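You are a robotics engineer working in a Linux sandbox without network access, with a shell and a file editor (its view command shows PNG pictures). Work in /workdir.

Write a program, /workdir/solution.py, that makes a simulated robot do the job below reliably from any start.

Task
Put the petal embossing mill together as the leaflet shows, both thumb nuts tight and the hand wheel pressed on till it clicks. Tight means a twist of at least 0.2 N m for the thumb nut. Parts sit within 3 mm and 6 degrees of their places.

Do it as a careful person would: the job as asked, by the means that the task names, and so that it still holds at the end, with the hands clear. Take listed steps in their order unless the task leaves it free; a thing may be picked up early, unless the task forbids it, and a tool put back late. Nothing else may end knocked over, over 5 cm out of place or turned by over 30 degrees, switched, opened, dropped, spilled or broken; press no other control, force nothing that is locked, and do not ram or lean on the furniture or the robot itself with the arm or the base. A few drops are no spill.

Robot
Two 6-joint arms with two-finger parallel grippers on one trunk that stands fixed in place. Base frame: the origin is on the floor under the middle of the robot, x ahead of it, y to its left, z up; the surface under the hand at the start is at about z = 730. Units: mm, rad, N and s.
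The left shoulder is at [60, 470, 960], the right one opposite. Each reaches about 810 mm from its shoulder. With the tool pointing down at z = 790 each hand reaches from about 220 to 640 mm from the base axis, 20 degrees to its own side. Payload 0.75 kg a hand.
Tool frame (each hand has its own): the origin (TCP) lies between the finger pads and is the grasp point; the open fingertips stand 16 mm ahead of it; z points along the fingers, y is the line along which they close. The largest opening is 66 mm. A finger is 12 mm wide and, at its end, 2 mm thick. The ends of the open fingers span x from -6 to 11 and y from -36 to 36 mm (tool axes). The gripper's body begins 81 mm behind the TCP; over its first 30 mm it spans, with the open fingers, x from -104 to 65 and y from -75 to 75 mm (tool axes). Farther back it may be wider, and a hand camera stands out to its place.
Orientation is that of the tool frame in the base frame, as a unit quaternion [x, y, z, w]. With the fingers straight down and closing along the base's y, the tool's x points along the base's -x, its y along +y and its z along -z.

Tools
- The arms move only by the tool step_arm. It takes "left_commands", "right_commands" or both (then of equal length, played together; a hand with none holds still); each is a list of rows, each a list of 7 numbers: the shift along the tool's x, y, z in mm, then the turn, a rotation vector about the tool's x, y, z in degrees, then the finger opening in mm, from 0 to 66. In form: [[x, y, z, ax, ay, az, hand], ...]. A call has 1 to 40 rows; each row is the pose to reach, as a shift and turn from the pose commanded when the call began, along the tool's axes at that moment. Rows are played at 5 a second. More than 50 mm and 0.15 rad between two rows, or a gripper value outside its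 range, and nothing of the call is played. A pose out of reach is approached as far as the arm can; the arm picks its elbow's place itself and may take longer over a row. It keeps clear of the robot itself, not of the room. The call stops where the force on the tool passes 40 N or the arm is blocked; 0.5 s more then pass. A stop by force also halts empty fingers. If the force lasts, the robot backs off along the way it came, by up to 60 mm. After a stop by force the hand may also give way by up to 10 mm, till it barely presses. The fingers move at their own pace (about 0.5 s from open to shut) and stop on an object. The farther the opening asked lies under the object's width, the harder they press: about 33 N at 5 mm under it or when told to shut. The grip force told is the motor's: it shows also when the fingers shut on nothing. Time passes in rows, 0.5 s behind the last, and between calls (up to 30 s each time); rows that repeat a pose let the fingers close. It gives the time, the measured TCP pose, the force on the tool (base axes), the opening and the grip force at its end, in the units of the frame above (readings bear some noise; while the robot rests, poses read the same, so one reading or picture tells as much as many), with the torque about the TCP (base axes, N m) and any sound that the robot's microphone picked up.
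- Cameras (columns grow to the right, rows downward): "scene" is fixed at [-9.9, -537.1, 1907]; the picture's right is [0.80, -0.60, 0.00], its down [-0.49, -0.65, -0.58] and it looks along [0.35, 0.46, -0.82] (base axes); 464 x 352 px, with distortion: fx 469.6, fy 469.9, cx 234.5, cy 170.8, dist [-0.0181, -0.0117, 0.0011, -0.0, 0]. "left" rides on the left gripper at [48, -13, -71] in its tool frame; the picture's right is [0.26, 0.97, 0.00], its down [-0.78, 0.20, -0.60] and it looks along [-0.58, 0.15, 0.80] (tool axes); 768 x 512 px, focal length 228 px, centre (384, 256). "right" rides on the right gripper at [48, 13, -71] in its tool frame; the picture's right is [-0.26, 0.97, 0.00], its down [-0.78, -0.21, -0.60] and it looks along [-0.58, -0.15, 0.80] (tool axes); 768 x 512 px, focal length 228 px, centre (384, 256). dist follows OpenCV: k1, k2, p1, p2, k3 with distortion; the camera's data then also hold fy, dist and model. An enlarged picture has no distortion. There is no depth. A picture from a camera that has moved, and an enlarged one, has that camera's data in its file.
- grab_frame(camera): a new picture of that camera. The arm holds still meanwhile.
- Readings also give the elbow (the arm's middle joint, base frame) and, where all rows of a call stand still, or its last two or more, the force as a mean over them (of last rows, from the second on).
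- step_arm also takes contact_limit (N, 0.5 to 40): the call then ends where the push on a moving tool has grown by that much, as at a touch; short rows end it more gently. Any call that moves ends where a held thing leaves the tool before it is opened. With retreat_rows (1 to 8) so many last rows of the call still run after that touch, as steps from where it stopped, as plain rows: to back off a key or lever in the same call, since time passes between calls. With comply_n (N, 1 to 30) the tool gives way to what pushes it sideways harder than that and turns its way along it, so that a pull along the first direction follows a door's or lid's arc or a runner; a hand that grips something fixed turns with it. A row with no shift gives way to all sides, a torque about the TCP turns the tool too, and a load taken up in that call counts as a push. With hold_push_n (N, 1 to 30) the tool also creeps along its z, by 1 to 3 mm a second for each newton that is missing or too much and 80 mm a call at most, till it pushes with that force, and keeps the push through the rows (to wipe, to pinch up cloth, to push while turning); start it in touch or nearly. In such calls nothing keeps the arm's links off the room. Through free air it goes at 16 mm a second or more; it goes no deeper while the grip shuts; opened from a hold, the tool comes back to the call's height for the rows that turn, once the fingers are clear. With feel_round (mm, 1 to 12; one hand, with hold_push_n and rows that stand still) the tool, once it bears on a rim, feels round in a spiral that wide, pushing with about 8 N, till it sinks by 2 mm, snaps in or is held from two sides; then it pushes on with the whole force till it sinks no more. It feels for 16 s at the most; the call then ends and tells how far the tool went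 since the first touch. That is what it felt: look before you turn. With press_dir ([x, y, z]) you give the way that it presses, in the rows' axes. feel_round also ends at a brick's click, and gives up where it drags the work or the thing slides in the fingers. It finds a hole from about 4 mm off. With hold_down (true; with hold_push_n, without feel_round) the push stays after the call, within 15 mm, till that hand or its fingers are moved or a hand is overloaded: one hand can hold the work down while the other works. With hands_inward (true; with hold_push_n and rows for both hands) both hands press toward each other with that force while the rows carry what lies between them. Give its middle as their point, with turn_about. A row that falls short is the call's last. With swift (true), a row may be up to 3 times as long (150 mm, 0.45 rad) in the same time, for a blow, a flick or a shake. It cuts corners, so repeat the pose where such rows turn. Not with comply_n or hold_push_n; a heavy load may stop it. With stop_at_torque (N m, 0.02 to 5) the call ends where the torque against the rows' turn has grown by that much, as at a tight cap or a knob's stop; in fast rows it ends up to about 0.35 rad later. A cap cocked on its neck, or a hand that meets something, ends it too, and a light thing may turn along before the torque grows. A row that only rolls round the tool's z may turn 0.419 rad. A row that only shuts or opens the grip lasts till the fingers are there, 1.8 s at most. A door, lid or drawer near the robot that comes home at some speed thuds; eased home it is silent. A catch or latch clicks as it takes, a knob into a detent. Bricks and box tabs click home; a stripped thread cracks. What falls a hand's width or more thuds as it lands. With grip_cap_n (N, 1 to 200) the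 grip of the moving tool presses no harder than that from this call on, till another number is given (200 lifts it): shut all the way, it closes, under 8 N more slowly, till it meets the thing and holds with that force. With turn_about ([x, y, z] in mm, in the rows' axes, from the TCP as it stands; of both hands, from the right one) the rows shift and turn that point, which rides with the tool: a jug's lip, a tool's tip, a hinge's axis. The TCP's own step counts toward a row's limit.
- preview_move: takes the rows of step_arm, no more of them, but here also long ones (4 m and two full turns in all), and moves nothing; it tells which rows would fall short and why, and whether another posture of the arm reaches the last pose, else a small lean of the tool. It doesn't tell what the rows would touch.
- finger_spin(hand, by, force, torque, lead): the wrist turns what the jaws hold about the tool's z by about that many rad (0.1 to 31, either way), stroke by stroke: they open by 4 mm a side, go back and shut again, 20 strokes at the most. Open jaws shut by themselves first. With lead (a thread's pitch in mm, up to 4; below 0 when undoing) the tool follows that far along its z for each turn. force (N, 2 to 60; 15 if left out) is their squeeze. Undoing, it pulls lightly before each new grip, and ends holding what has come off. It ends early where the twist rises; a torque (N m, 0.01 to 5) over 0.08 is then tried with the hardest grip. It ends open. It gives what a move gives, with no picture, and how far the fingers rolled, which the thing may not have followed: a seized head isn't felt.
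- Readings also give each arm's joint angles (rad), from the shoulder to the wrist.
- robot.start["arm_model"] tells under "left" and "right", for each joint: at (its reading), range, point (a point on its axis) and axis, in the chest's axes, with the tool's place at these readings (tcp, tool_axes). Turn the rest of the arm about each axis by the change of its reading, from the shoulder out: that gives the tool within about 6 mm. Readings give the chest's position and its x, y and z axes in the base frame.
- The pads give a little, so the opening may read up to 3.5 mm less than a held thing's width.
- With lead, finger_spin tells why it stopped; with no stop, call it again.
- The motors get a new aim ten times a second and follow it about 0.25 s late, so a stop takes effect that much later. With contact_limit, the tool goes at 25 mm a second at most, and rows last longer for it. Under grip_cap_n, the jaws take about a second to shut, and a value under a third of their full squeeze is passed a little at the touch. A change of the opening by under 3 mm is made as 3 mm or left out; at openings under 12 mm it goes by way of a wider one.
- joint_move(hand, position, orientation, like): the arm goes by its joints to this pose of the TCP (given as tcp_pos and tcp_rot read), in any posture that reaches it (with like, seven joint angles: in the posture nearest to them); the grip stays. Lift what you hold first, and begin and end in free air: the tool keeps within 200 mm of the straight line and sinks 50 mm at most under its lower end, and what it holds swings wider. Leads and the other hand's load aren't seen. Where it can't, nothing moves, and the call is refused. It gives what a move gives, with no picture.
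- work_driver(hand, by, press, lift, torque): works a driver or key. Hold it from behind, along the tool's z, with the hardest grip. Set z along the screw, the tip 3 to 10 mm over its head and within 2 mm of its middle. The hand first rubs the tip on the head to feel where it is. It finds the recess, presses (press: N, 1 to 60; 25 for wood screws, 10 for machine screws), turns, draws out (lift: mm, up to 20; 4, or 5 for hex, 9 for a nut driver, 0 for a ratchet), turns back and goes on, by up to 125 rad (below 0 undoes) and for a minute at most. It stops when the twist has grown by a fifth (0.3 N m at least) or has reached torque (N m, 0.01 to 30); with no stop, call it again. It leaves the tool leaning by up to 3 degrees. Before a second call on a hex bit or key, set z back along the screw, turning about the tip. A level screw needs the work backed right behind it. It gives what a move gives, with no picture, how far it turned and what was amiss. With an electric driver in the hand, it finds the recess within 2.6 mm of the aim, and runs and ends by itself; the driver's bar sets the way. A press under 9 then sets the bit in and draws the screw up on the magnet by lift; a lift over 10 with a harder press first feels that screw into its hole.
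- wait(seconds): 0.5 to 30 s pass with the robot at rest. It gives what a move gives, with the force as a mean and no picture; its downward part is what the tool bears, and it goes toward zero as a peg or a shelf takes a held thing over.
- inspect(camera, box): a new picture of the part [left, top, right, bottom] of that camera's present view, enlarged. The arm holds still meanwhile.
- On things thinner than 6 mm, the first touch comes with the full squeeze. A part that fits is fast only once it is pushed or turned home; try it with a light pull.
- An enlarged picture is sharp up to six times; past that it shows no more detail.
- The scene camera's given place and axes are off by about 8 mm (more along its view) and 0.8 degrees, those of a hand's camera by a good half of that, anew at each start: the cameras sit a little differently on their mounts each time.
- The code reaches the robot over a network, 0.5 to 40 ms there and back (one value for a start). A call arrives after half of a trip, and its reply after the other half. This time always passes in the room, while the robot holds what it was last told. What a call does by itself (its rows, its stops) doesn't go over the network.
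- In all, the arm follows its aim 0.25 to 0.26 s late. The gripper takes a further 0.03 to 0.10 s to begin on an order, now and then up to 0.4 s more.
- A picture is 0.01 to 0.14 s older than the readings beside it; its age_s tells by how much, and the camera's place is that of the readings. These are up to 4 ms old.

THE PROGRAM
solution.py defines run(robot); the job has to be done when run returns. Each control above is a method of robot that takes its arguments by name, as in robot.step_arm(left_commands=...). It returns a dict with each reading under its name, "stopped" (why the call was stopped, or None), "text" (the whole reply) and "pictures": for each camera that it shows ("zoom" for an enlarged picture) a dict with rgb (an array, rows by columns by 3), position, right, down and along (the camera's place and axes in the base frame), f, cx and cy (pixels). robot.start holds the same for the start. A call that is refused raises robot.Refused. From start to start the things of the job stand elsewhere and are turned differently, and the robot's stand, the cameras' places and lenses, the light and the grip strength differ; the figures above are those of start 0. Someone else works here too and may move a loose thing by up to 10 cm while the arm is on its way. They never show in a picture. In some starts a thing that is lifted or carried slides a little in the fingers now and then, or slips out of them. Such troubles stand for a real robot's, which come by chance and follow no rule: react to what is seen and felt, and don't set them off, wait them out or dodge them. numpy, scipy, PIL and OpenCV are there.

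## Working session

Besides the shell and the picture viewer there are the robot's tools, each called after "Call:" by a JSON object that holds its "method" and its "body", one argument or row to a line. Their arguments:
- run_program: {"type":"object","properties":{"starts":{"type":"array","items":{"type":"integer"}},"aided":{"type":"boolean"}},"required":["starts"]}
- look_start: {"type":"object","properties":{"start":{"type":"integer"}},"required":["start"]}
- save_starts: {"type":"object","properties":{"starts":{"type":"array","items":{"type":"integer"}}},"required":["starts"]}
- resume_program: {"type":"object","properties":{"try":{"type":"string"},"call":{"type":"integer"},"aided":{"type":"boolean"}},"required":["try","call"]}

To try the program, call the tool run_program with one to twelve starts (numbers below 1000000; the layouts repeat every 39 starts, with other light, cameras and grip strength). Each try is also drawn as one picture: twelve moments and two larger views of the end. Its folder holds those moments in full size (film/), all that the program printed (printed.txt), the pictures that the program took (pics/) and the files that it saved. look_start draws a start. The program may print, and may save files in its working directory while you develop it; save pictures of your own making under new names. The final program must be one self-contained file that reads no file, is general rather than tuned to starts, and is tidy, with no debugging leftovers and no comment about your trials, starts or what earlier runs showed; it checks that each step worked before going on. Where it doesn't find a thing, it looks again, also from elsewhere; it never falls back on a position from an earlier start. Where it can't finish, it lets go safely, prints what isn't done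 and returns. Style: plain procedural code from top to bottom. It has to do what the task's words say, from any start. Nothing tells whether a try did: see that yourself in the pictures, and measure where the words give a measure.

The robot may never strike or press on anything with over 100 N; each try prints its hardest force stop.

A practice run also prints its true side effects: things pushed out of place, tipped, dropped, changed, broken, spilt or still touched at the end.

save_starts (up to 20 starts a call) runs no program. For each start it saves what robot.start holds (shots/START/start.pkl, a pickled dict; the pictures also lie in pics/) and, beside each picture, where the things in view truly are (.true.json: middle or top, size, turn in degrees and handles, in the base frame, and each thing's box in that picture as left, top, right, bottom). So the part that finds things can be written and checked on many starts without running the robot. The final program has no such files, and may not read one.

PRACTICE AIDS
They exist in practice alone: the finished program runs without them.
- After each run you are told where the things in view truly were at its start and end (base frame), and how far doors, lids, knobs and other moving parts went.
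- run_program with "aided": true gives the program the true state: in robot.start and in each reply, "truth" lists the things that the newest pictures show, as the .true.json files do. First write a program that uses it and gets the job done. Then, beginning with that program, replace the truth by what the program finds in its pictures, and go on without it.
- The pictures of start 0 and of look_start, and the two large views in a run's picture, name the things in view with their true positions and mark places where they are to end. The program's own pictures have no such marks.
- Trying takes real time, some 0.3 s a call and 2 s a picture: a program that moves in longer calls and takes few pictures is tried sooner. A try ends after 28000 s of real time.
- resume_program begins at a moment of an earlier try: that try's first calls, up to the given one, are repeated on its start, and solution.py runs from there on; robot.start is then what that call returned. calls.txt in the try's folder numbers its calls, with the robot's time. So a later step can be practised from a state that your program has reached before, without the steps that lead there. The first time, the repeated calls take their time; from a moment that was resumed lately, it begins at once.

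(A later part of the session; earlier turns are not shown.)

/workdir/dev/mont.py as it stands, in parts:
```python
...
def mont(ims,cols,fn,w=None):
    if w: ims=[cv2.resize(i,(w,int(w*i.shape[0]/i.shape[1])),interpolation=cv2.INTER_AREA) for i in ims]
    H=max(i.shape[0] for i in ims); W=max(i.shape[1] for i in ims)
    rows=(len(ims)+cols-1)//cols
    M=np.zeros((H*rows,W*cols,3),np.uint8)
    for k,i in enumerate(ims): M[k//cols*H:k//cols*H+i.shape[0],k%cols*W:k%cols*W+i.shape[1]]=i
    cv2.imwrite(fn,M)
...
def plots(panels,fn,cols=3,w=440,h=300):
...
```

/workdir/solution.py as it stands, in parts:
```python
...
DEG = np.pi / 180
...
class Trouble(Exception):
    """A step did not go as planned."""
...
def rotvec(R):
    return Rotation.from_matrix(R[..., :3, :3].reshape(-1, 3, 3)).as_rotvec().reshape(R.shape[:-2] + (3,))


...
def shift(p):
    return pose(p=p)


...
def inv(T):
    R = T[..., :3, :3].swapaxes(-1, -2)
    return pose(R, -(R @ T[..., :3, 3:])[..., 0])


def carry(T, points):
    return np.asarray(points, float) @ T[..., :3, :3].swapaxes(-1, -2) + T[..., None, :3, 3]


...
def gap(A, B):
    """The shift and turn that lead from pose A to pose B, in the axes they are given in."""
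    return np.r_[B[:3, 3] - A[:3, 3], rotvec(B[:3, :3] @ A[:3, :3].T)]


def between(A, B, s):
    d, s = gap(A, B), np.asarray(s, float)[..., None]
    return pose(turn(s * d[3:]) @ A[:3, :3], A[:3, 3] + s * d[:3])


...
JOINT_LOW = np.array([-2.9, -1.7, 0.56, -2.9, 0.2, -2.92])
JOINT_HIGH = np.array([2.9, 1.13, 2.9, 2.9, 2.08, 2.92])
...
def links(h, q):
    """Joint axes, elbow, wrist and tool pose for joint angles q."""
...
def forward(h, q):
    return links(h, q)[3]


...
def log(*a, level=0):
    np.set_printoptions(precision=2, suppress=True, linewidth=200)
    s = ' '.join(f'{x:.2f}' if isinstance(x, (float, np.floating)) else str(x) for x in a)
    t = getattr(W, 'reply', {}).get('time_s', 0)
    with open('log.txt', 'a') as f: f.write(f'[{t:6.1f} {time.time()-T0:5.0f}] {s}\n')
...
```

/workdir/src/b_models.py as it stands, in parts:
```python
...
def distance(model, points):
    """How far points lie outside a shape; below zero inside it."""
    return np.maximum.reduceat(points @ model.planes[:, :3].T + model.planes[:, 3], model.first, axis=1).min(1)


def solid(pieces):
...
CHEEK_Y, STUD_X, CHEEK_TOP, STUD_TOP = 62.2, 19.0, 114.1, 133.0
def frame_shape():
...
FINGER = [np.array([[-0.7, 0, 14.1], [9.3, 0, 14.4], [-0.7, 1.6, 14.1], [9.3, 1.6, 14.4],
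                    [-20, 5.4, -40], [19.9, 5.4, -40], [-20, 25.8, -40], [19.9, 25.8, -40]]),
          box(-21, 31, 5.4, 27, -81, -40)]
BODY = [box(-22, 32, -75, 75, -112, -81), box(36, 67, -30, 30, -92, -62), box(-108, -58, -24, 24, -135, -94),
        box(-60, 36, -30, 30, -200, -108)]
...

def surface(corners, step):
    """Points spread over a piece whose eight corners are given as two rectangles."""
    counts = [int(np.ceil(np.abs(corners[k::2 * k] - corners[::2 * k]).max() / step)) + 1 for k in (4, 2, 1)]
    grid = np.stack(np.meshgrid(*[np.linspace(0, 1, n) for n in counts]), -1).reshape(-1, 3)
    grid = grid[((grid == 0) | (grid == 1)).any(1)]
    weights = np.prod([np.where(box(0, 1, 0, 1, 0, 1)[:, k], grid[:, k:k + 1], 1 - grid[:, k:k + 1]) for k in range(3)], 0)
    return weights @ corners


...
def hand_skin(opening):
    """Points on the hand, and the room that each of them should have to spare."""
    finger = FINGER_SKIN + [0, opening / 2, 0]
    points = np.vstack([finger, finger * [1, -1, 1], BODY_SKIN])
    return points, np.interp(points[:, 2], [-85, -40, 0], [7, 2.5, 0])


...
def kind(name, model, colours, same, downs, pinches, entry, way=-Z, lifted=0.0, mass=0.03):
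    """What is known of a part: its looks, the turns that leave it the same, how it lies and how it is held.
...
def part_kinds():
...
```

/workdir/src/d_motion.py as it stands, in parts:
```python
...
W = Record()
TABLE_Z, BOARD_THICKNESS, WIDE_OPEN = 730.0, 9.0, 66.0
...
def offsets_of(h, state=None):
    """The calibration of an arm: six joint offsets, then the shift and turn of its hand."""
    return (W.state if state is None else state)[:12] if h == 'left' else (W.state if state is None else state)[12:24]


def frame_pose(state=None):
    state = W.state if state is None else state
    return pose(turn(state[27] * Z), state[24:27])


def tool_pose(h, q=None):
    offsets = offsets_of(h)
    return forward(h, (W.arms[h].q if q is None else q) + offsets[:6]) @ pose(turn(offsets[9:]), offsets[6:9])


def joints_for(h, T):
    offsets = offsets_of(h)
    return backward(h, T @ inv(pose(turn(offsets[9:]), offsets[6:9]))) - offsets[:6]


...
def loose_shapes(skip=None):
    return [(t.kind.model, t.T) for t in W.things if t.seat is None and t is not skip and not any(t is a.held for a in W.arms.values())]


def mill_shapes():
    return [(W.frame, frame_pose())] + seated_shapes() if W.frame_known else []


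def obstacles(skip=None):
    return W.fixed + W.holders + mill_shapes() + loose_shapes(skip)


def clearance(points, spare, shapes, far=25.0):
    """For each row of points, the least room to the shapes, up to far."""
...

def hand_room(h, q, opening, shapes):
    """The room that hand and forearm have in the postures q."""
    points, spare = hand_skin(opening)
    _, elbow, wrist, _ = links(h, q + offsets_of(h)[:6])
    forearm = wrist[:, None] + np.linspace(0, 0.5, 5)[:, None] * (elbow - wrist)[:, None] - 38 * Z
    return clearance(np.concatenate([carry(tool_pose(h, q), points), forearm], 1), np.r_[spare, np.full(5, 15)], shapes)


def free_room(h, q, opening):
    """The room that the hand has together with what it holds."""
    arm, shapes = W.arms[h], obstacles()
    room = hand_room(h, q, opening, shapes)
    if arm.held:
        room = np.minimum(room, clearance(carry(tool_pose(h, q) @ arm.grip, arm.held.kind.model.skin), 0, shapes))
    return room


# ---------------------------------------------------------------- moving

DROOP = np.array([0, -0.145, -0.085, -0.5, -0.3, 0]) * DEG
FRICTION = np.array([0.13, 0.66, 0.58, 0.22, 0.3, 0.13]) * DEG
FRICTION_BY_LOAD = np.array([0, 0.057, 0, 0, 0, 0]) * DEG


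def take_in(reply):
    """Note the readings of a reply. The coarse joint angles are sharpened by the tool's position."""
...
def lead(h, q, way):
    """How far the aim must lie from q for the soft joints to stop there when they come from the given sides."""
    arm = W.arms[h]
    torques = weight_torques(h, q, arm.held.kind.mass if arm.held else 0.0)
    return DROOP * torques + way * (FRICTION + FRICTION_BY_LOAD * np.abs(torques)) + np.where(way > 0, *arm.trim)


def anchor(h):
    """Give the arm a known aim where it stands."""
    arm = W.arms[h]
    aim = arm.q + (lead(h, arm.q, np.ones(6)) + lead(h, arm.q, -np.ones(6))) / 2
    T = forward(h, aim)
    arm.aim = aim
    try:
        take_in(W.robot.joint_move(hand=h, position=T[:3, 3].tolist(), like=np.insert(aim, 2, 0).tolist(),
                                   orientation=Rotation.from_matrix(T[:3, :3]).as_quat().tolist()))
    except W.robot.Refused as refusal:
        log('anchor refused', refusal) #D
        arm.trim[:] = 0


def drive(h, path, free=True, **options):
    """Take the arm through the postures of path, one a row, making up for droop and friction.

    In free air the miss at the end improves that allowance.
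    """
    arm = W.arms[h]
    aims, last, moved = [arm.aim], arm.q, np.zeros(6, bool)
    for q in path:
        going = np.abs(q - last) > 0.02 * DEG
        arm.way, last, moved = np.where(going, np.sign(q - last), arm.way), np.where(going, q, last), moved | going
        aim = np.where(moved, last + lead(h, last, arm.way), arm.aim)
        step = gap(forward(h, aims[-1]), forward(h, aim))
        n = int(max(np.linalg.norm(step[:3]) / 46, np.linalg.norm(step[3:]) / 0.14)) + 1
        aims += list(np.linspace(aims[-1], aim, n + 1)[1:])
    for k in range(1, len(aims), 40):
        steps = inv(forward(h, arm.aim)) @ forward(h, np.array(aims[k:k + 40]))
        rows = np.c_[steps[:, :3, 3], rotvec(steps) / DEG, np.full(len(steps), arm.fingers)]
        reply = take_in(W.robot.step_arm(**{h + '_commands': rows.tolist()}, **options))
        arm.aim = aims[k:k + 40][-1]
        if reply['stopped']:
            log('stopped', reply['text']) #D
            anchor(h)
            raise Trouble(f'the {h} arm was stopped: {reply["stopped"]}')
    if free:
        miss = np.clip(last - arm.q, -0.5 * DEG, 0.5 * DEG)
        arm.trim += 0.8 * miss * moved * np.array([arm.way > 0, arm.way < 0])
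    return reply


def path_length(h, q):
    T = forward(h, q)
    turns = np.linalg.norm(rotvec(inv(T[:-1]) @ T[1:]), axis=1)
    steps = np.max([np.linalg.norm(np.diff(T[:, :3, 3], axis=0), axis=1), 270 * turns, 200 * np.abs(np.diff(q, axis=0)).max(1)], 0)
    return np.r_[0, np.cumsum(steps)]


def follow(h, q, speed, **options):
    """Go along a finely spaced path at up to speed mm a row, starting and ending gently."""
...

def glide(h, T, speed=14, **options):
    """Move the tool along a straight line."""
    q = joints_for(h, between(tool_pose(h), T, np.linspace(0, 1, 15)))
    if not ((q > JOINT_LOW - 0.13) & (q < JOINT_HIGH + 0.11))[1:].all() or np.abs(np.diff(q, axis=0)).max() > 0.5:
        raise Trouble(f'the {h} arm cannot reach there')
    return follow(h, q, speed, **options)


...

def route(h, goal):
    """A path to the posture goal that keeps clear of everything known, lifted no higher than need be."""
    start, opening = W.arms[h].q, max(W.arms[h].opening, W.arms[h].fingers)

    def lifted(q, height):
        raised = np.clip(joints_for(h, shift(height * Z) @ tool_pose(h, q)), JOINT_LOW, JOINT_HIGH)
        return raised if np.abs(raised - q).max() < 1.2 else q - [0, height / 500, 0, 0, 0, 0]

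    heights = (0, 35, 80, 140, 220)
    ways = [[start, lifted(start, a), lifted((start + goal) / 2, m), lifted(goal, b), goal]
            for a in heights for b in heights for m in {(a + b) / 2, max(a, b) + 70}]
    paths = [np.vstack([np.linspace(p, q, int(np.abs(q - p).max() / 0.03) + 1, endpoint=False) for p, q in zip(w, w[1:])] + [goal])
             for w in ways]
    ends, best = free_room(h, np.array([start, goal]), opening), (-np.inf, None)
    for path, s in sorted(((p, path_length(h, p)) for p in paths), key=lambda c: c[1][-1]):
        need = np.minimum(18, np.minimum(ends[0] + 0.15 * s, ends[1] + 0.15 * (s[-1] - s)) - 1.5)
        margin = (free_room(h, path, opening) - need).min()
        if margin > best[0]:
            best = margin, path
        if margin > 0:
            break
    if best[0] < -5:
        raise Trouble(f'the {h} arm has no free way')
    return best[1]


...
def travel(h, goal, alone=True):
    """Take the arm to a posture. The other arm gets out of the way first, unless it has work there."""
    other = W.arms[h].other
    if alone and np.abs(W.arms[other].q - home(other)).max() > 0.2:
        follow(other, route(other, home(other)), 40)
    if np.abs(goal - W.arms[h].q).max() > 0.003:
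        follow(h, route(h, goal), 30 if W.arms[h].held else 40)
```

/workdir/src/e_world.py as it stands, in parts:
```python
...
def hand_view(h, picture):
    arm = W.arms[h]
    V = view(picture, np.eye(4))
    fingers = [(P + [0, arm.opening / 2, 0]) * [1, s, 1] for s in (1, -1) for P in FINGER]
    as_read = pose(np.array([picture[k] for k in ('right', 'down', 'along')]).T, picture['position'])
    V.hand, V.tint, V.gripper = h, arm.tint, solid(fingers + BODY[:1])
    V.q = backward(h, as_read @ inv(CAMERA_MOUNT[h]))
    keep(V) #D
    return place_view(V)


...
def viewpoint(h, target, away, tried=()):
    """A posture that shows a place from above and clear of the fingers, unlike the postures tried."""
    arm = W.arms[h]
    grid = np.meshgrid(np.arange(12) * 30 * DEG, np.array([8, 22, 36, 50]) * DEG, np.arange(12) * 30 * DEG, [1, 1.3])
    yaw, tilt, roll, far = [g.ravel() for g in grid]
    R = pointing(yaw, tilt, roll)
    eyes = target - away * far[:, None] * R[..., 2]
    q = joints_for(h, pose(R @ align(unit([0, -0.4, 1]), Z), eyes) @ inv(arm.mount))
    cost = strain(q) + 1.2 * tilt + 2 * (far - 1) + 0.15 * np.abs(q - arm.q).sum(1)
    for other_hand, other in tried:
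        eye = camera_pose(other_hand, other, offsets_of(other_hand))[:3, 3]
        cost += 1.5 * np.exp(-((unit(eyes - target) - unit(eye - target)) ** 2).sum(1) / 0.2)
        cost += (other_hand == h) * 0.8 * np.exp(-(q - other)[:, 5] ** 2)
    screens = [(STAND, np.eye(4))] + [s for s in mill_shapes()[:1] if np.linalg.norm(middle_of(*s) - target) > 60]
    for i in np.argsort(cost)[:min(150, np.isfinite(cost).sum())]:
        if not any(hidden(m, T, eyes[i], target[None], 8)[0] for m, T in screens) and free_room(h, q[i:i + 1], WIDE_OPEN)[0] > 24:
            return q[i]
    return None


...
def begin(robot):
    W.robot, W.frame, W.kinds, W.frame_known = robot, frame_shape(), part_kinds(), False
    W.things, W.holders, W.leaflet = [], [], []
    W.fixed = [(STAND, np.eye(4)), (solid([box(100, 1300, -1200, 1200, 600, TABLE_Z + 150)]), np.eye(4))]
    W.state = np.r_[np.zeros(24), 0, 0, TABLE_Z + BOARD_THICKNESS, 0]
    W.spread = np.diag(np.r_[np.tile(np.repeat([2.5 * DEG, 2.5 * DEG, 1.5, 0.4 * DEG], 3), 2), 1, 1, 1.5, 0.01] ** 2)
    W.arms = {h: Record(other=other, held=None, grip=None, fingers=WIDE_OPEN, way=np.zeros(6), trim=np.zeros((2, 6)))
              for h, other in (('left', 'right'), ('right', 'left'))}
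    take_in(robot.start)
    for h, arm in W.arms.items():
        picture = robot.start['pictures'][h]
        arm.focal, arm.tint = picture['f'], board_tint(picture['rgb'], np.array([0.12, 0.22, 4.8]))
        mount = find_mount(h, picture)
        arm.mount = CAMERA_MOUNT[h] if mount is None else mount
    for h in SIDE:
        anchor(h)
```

View /tmp/p.png

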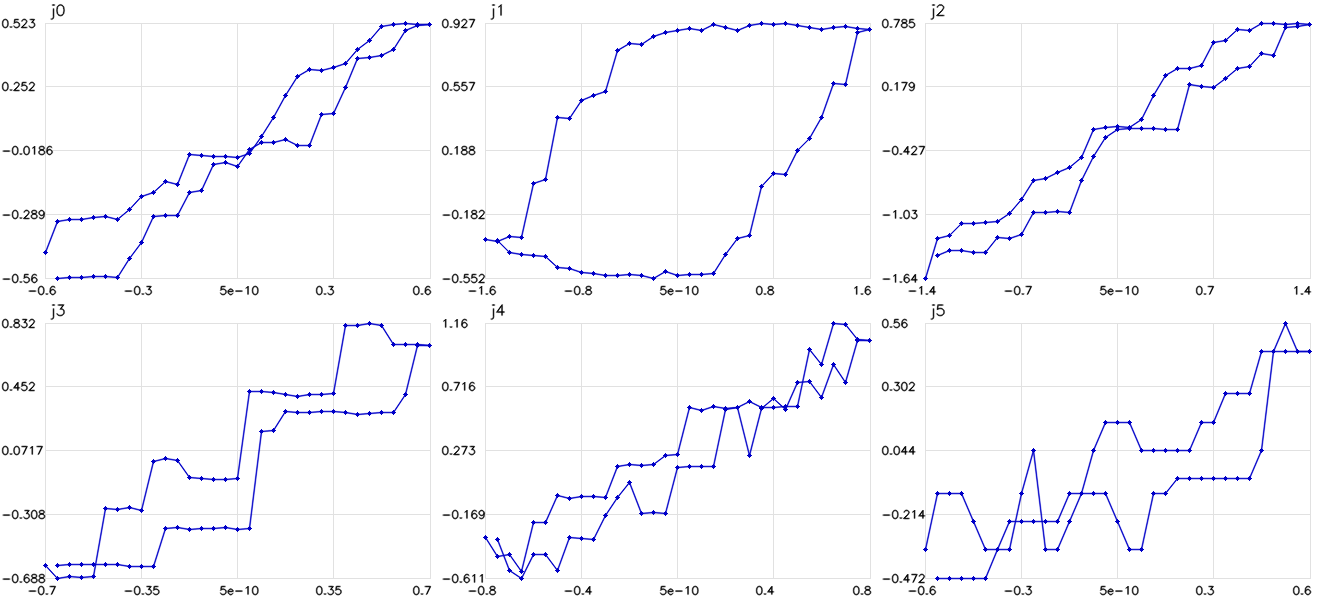

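```bash
cd /workdir
python - <<'EOF'
import re
p='/workdir/src/d_motion.py'; s=open(p).read()
s=s.replace("FRICTION = np.array([0.13, 0.66, 0.58, 0.22, 0.3, 0.13]) * DEG","FRICTION = np.array([0.12, 0.7, 0.33, 0.15, 0.28, 0.13]) * DEG")
s=s.replace('''    return W.fixed + W.holders + mill_shapes() + loose_shapes(skip)
''','''    return W.fixed + W.holders + mill_shapes() + loose_shapes(skip)
''')
old=s[s.index("def hand_room"):s.index("# ---------------------------------------------------------------- moving")]
new='''def hand_room(h, q, opening, shapes):
    """The room that hand and forearm have in the postures q. The thin studs are tested against the hand's body."""
    points, spare = hand_skin(opening)
    _, elbow, wrist, _ = links(h, q + offsets_of(h)[:6])
    T = tool_pose(h, q)
    forearm = wrist[:, None] + np.linspace(0, 0.5, 5)[:, None] * (elbow - wrist)[:, None] - 38 * Z
    room = clearance(np.concatenate([carry(T, points), forearm], 1), np.r_[spare, np.full(5, 15)], shapes)
    if any(model is W.frame for model, _ in shapes):
        studs = carry(inv(T) @ frame_pose(), np.array([[s * STUD_X, s * CHEEK_Y, STUD_TOP - 3] for s in (1, -1)]))
        room = np.minimum(room, distance(gripper(opening, 4), studs.reshape(-1, 3)).reshape(-1, 2).min(1) - 6)
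    return room


def free_room(h, q, opening, shapes):
    """The room that the hand has together with what it holds."""
    arm = W.arms[h]
    room = hand_room(h, q, opening, shapes)
    if arm.held:
        room = np.minimum(room, clearance(carry(tool_pose(h, q) @ arm.grip, arm.held.kind.model.skin), 0, shapes))
    return room


'''
s=s.replace(old,new)
old=s[s.index("def drive("):s.index("def path_length")]
new='''def drive(h, path, learn=0.0, onward=False, **options):
    """Take the arm through the postures of path, one a row, making up for droop and friction.

    That allowance learns this share of the miss at the end. An onward path joins the last one, not the readings.
    """
    arm = W.arms[h]
    aims, last, moved = [arm.aim], arm.goal if onward else arm.q, np.zeros(6, bool)
    for q in path:
        going = np.abs(q - last) > 0.02 * DEG
        arm.way, last, moved = np.where(going, np.sign(q - last), arm.way), np.where(going, q, last), moved | going
        aim = np.where(moved, last + lead(h, last, arm.way), arm.aim)
        step = gap(forward(h, aims[-1]), forward(h, aim))
        n = int(max(np.linalg.norm(step[:3]) / 46, np.linalg.norm(step[3:]) / 0.14)) + 1
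        aims += list(np.linspace(aims[-1], aim, n + 1)[1:])
    for k in range(1, len(aims), 40):
        steps = inv(forward(h, arm.aim)) @ forward(h, np.array(aims[k:k + 40]))
        rows = np.c_[steps[:, :3, 3], rotvec(steps) / DEG, np.full(len(steps), arm.fingers)]
        reply = take_in(W.robot.step_arm(**{h + '_commands': rows.tolist()}, **options))
        arm.aim, arm.goal = aims[k:k + 40][-1], last
        if reply['stopped']:
            log('stopped', reply['text']) #D
            anchor(h)
            raise Trouble(f'the {h} arm was stopped: {reply["stopped"]}')
    note_drive(h, learn, moved) #D
    arm.trim += learn * np.clip(last - arm.q, -0.6 * DEG, 0.6 * DEG) * moved * np.array([arm.way > 0, arm.way < 0])
    return reply


'''
s=s.replace(old,new)
s=s.replace("    arm.aim = aim\n    try:","    arm.aim, arm.goal = aim, arm.q\n    try:")
old=s[s.index("def glide("):s.index("def route(")]
new='''def line(h, A, B, n=15):
    """Postures along a straight line between two tool poses."""
    q = joints_for(h, between(A, B, np.linspace(0, 1, n)))
    if not ((q > JOINT_LOW - 0.15) & (q < JOINT_HIGH + 0.11))[1:].all() or np.abs(np.diff(q, axis=0)).max() > 0.5:
        raise Trouble(f'the {h} arm cannot reach there')
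    return q


def glide(h, T, speed=12, **options):
    return follow(h, line(h, tool_pose(h), T), speed, **options)


def arrive(h, T, way, within):
    """Bring the tool to within so many mm of the line through T along way, with every joint ready to go on along it."""
    if np.linalg.norm(gap(tool_pose(h), T)[:3]) > 8:
        glide(h, shift(-3 * way) @ T, learn=0.4)
    q, beyond = line(h, T, shift(8 * way) @ T, 2)
    run_up = np.where(beyond >= q, 1, -1) * RUN_UP
    for attempt in range(8):
        drive(h, q - np.outer([1, 1, 0.7, 0.45, 0.2, 0], run_up), learn=0.9 if attempt == 0 else 0.5)
        miss = gap(tool_pose(h), T)
        log('   arrive', miss[:3], miss[3:] / DEG) #D
        if np.linalg.norm(np.cross(miss[:3], way)) < within * (1 + attempt / 7) and abs(miss[:3] @ way) < 2.5:
            break


def advance(h, offset, pace=3.0, **options):
    """Go on from the last goal by an offset. Gives how far the tool then lags behind."""
    start = tool_pose(h, W.arms[h].goal)
    end, length = shift(offset) @ start, np.linalg.norm(offset)
    drive(h, line(h, start, end, int(length / pace) + 2)[1:], onward=True, **options)
    log('   advance', offset, 'miss', gap(tool_pose(h), end)[:3], gap(tool_pose(h), end)[3:] / DEG, 'force', W.arms[h].force) #D
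    return gap(tool_pose(h), end)[:3] @ offset / length


def set_fingers(h, opening, **options):
    W.arms[h].fingers = float(np.clip(opening, 0, WIDE_OPEN))
    return drive(h, [W.arms[h].q] * 2, **options)


'''
s=s.replace(old,new)
s=s.replace("FRICTION_BY_LOAD = np.array([0, 0.057, 0, 0, 0, 0]) * DEG\n","FRICTION_BY_LOAD = np.array([0, 0.057, 0, 0, 0, 0]) * DEG\nRUN_UP = np.array([0.25, 0.5, 0.4, 0.4, 0.4, 0.4]) * DEG\n")
s=s.replace('''    ends, best = free_room(h, np.array([start, goal]), opening), (-np.inf, None)
''','''    shapes = obstacles() + W.leaflet + W.unseen
    ends, best = free_room(h, np.array([start, goal]), opening, shapes), (-np.inf, None)
''').replace("margin = (free_room(h, path, opening) - need).min()","margin = (free_room(h, path, opening, shapes) - need).min()")
s=s.replace("follow(h, route(h, goal), 30 if W.arms[h].held else 40)","follow(h, route(h, goal), 30 if W.arms[h].held else 40, learn=0.3)")
open(p,'w').write(s)

p='/workdir/src/b_models.py'; s=open(p).read()
s=s.replace('''def surface(corners, step):''','''def gripper(opening, body_pieces):
    return solid([(P + [0, opening / 2, 0]) * [1, s, 1] for s in (1, -1) for P in FINGER] + BODY[:body_pieces])


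def surface(corners, step):''')
open(p,'w').write(s)
p='/workdir/src/e_world.py'; s=open(p).read()
s=s.replace('''    fingers = [(P + [0, arm.opening / 2, 0]) * [1, s, 1] for s in (1, -1) for P in FINGER]
''','').replace("solid(fingers + BODY[:1])","gripper(arm.opening, 1)")
s=s.replace("free_room(h, q[i:i + 1], WIDE_OPEN)[0] > 24","free_room(h, q[i:i + 1], WIDE_OPEN, shapes)[0] > 24")
s=s.replace("    for i in np.argsort(cost)[:min(150","    shapes = obstacles() + W.leaflet + W.unseen\n    for i in np.argsort(cost)[:min(150")
s=s.replace("W.things, W.holders, W.leaflet = [], [], []","W.things, W.holders, W.leaflet, W.unseen = [], [], [], []")
open(p,'w').write(s)
EOF
cat shots/0/pics/000_scene.true.json 2>/dev/null | python -c "
import json,sys
d=json.load(sys.stdin)
for t in (d if isinstance(d,list) else d.get('things',d)): print({k:v for k,v in t.items() if k!='box'})
"; python - <<'EOF'
import sys,time; sys.path.insert(0,'/workdir')
import solution as S, numpy as np
t=time.time(); K=S.part_kinds(); print(time.time()-t)
for k in K.values(): print(k.name,len(k.grasps),len(k.same),len(k.model.at),len(k.model.skin),len(k.model.planes))
print(len(S.hand_skin(30)[0]), len(S.frame_shape().planes))
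EOF
```

```text
{'name': 'rubber roller', 'centre': [440.0, 310.0, 763.0], 'size': [33.0, 33.0, 165.0], 'yaw': 104.0, 'tilt': 90, 'foot_top_z': [746.0, 779.0]}
{'name': 'brass vein roller', 'centre': [440.0, -260.0, 763.0], 'size': [33.0, 33.0, 146.0], 'yaw': -170.0, 'tilt': 90, 'foot_top_z': [746.0, 779.0]}
{'name': 'bearing block', 'centre': [331.0, 202.0, 739.0], 'size': [19.0, 28.0, 33.0], 'yaw': -74.0, 'tilt': 90, 'foot_top_z': [730.0, 749.0]}
{'name': 'pressure block', 'centre': [541.0, 391.0, 747.0], 'size': [19.0, 28.0, 16.0], 'yaw': -86.0, 'tilt': 0, 'foot_top_z': [739.0, 755.0]}
{'name': 'bearing block', 'centre': [381.0, -34.0, 755.0], 'size': [19.0, 28.0, 33.0], 'yaw': 42.0, 'tilt': 0, 'foot_top_z': [739.0, 772.0]}
{'name': 'pressure block', 'centre': [642.0, -72.0, 747.0], 'size': [19.0, 28.0, 16.0], 'yaw': 106.0, 'tilt': 0, 'foot_top_z': [739.0, 755.0]}
{'name': 'bridge plate', 'centre': [620.0, 300.0, 753.0], 'size': [152.0, 56.0, 8.0], 'yaw': -90.0, 'tilt': 0, 'foot_top_z': [749.0, 757.0]}
{'name': 'feed table', 'centre': [394.0, 43.0, 761.0], 'size': [58.0, 50.0, 44.0], 'yaw': -158.0, 'tilt': 0, 'foot_top_z': [739.0, 783.0]}
{'name': 'thumb nut', 'centre': [521.0, 307.0, 746.0], 'size': [27.0, 27.0, 15.0], 'yaw': 137.0, 'tilt': 0, 'foot_top_z': [739.0, 754.0]}
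{'name': 'thumb nut', 'centre': [371.0, -276.0, 746.0], 'size': [27.0, 27.0, 15.0], 'yaw': -31.0, 'tilt': 0, 'foot_top_z': [739.0, 754.0]}
{'name': 'hand wheel', 'centre': [600.0, -306.0, 773.0], 'size': [55.0, 55.0, 32.0], 'yaw': 90.0, 'tilt': 92, 'foot_top_z': [745.0, 801.0]}
{'name': 'mill frame', 'centre': [546.0, 30.0, 806.0], 'size': [152.0, 128.0, 135.0], 'yaw': -90.0, 'tilt': 0, 'foot_top_z': [739.0, 874.0]}
{'name': 'purple craft board', 'centre': [530.0, 30.0, 751.0], 'size': [820.0, 340.0, 43.0], 'yaw': -90.0, 'tilt': 0, 'foot_top_z': [730.0, 773.0]}
1.2077391147613525
rubber roller 244 24 3000 448 336
bearing block 288 2 786 98 48
brass roller 272 48 2724 424 310
pressure block 288 2 432 48 34
bridge plate 240 2 528 160 6
thumb nut 96 24 944 54 132
hand wheel 152 24 1384 188 212
feed table 288 2 644 130 24
844 306
```

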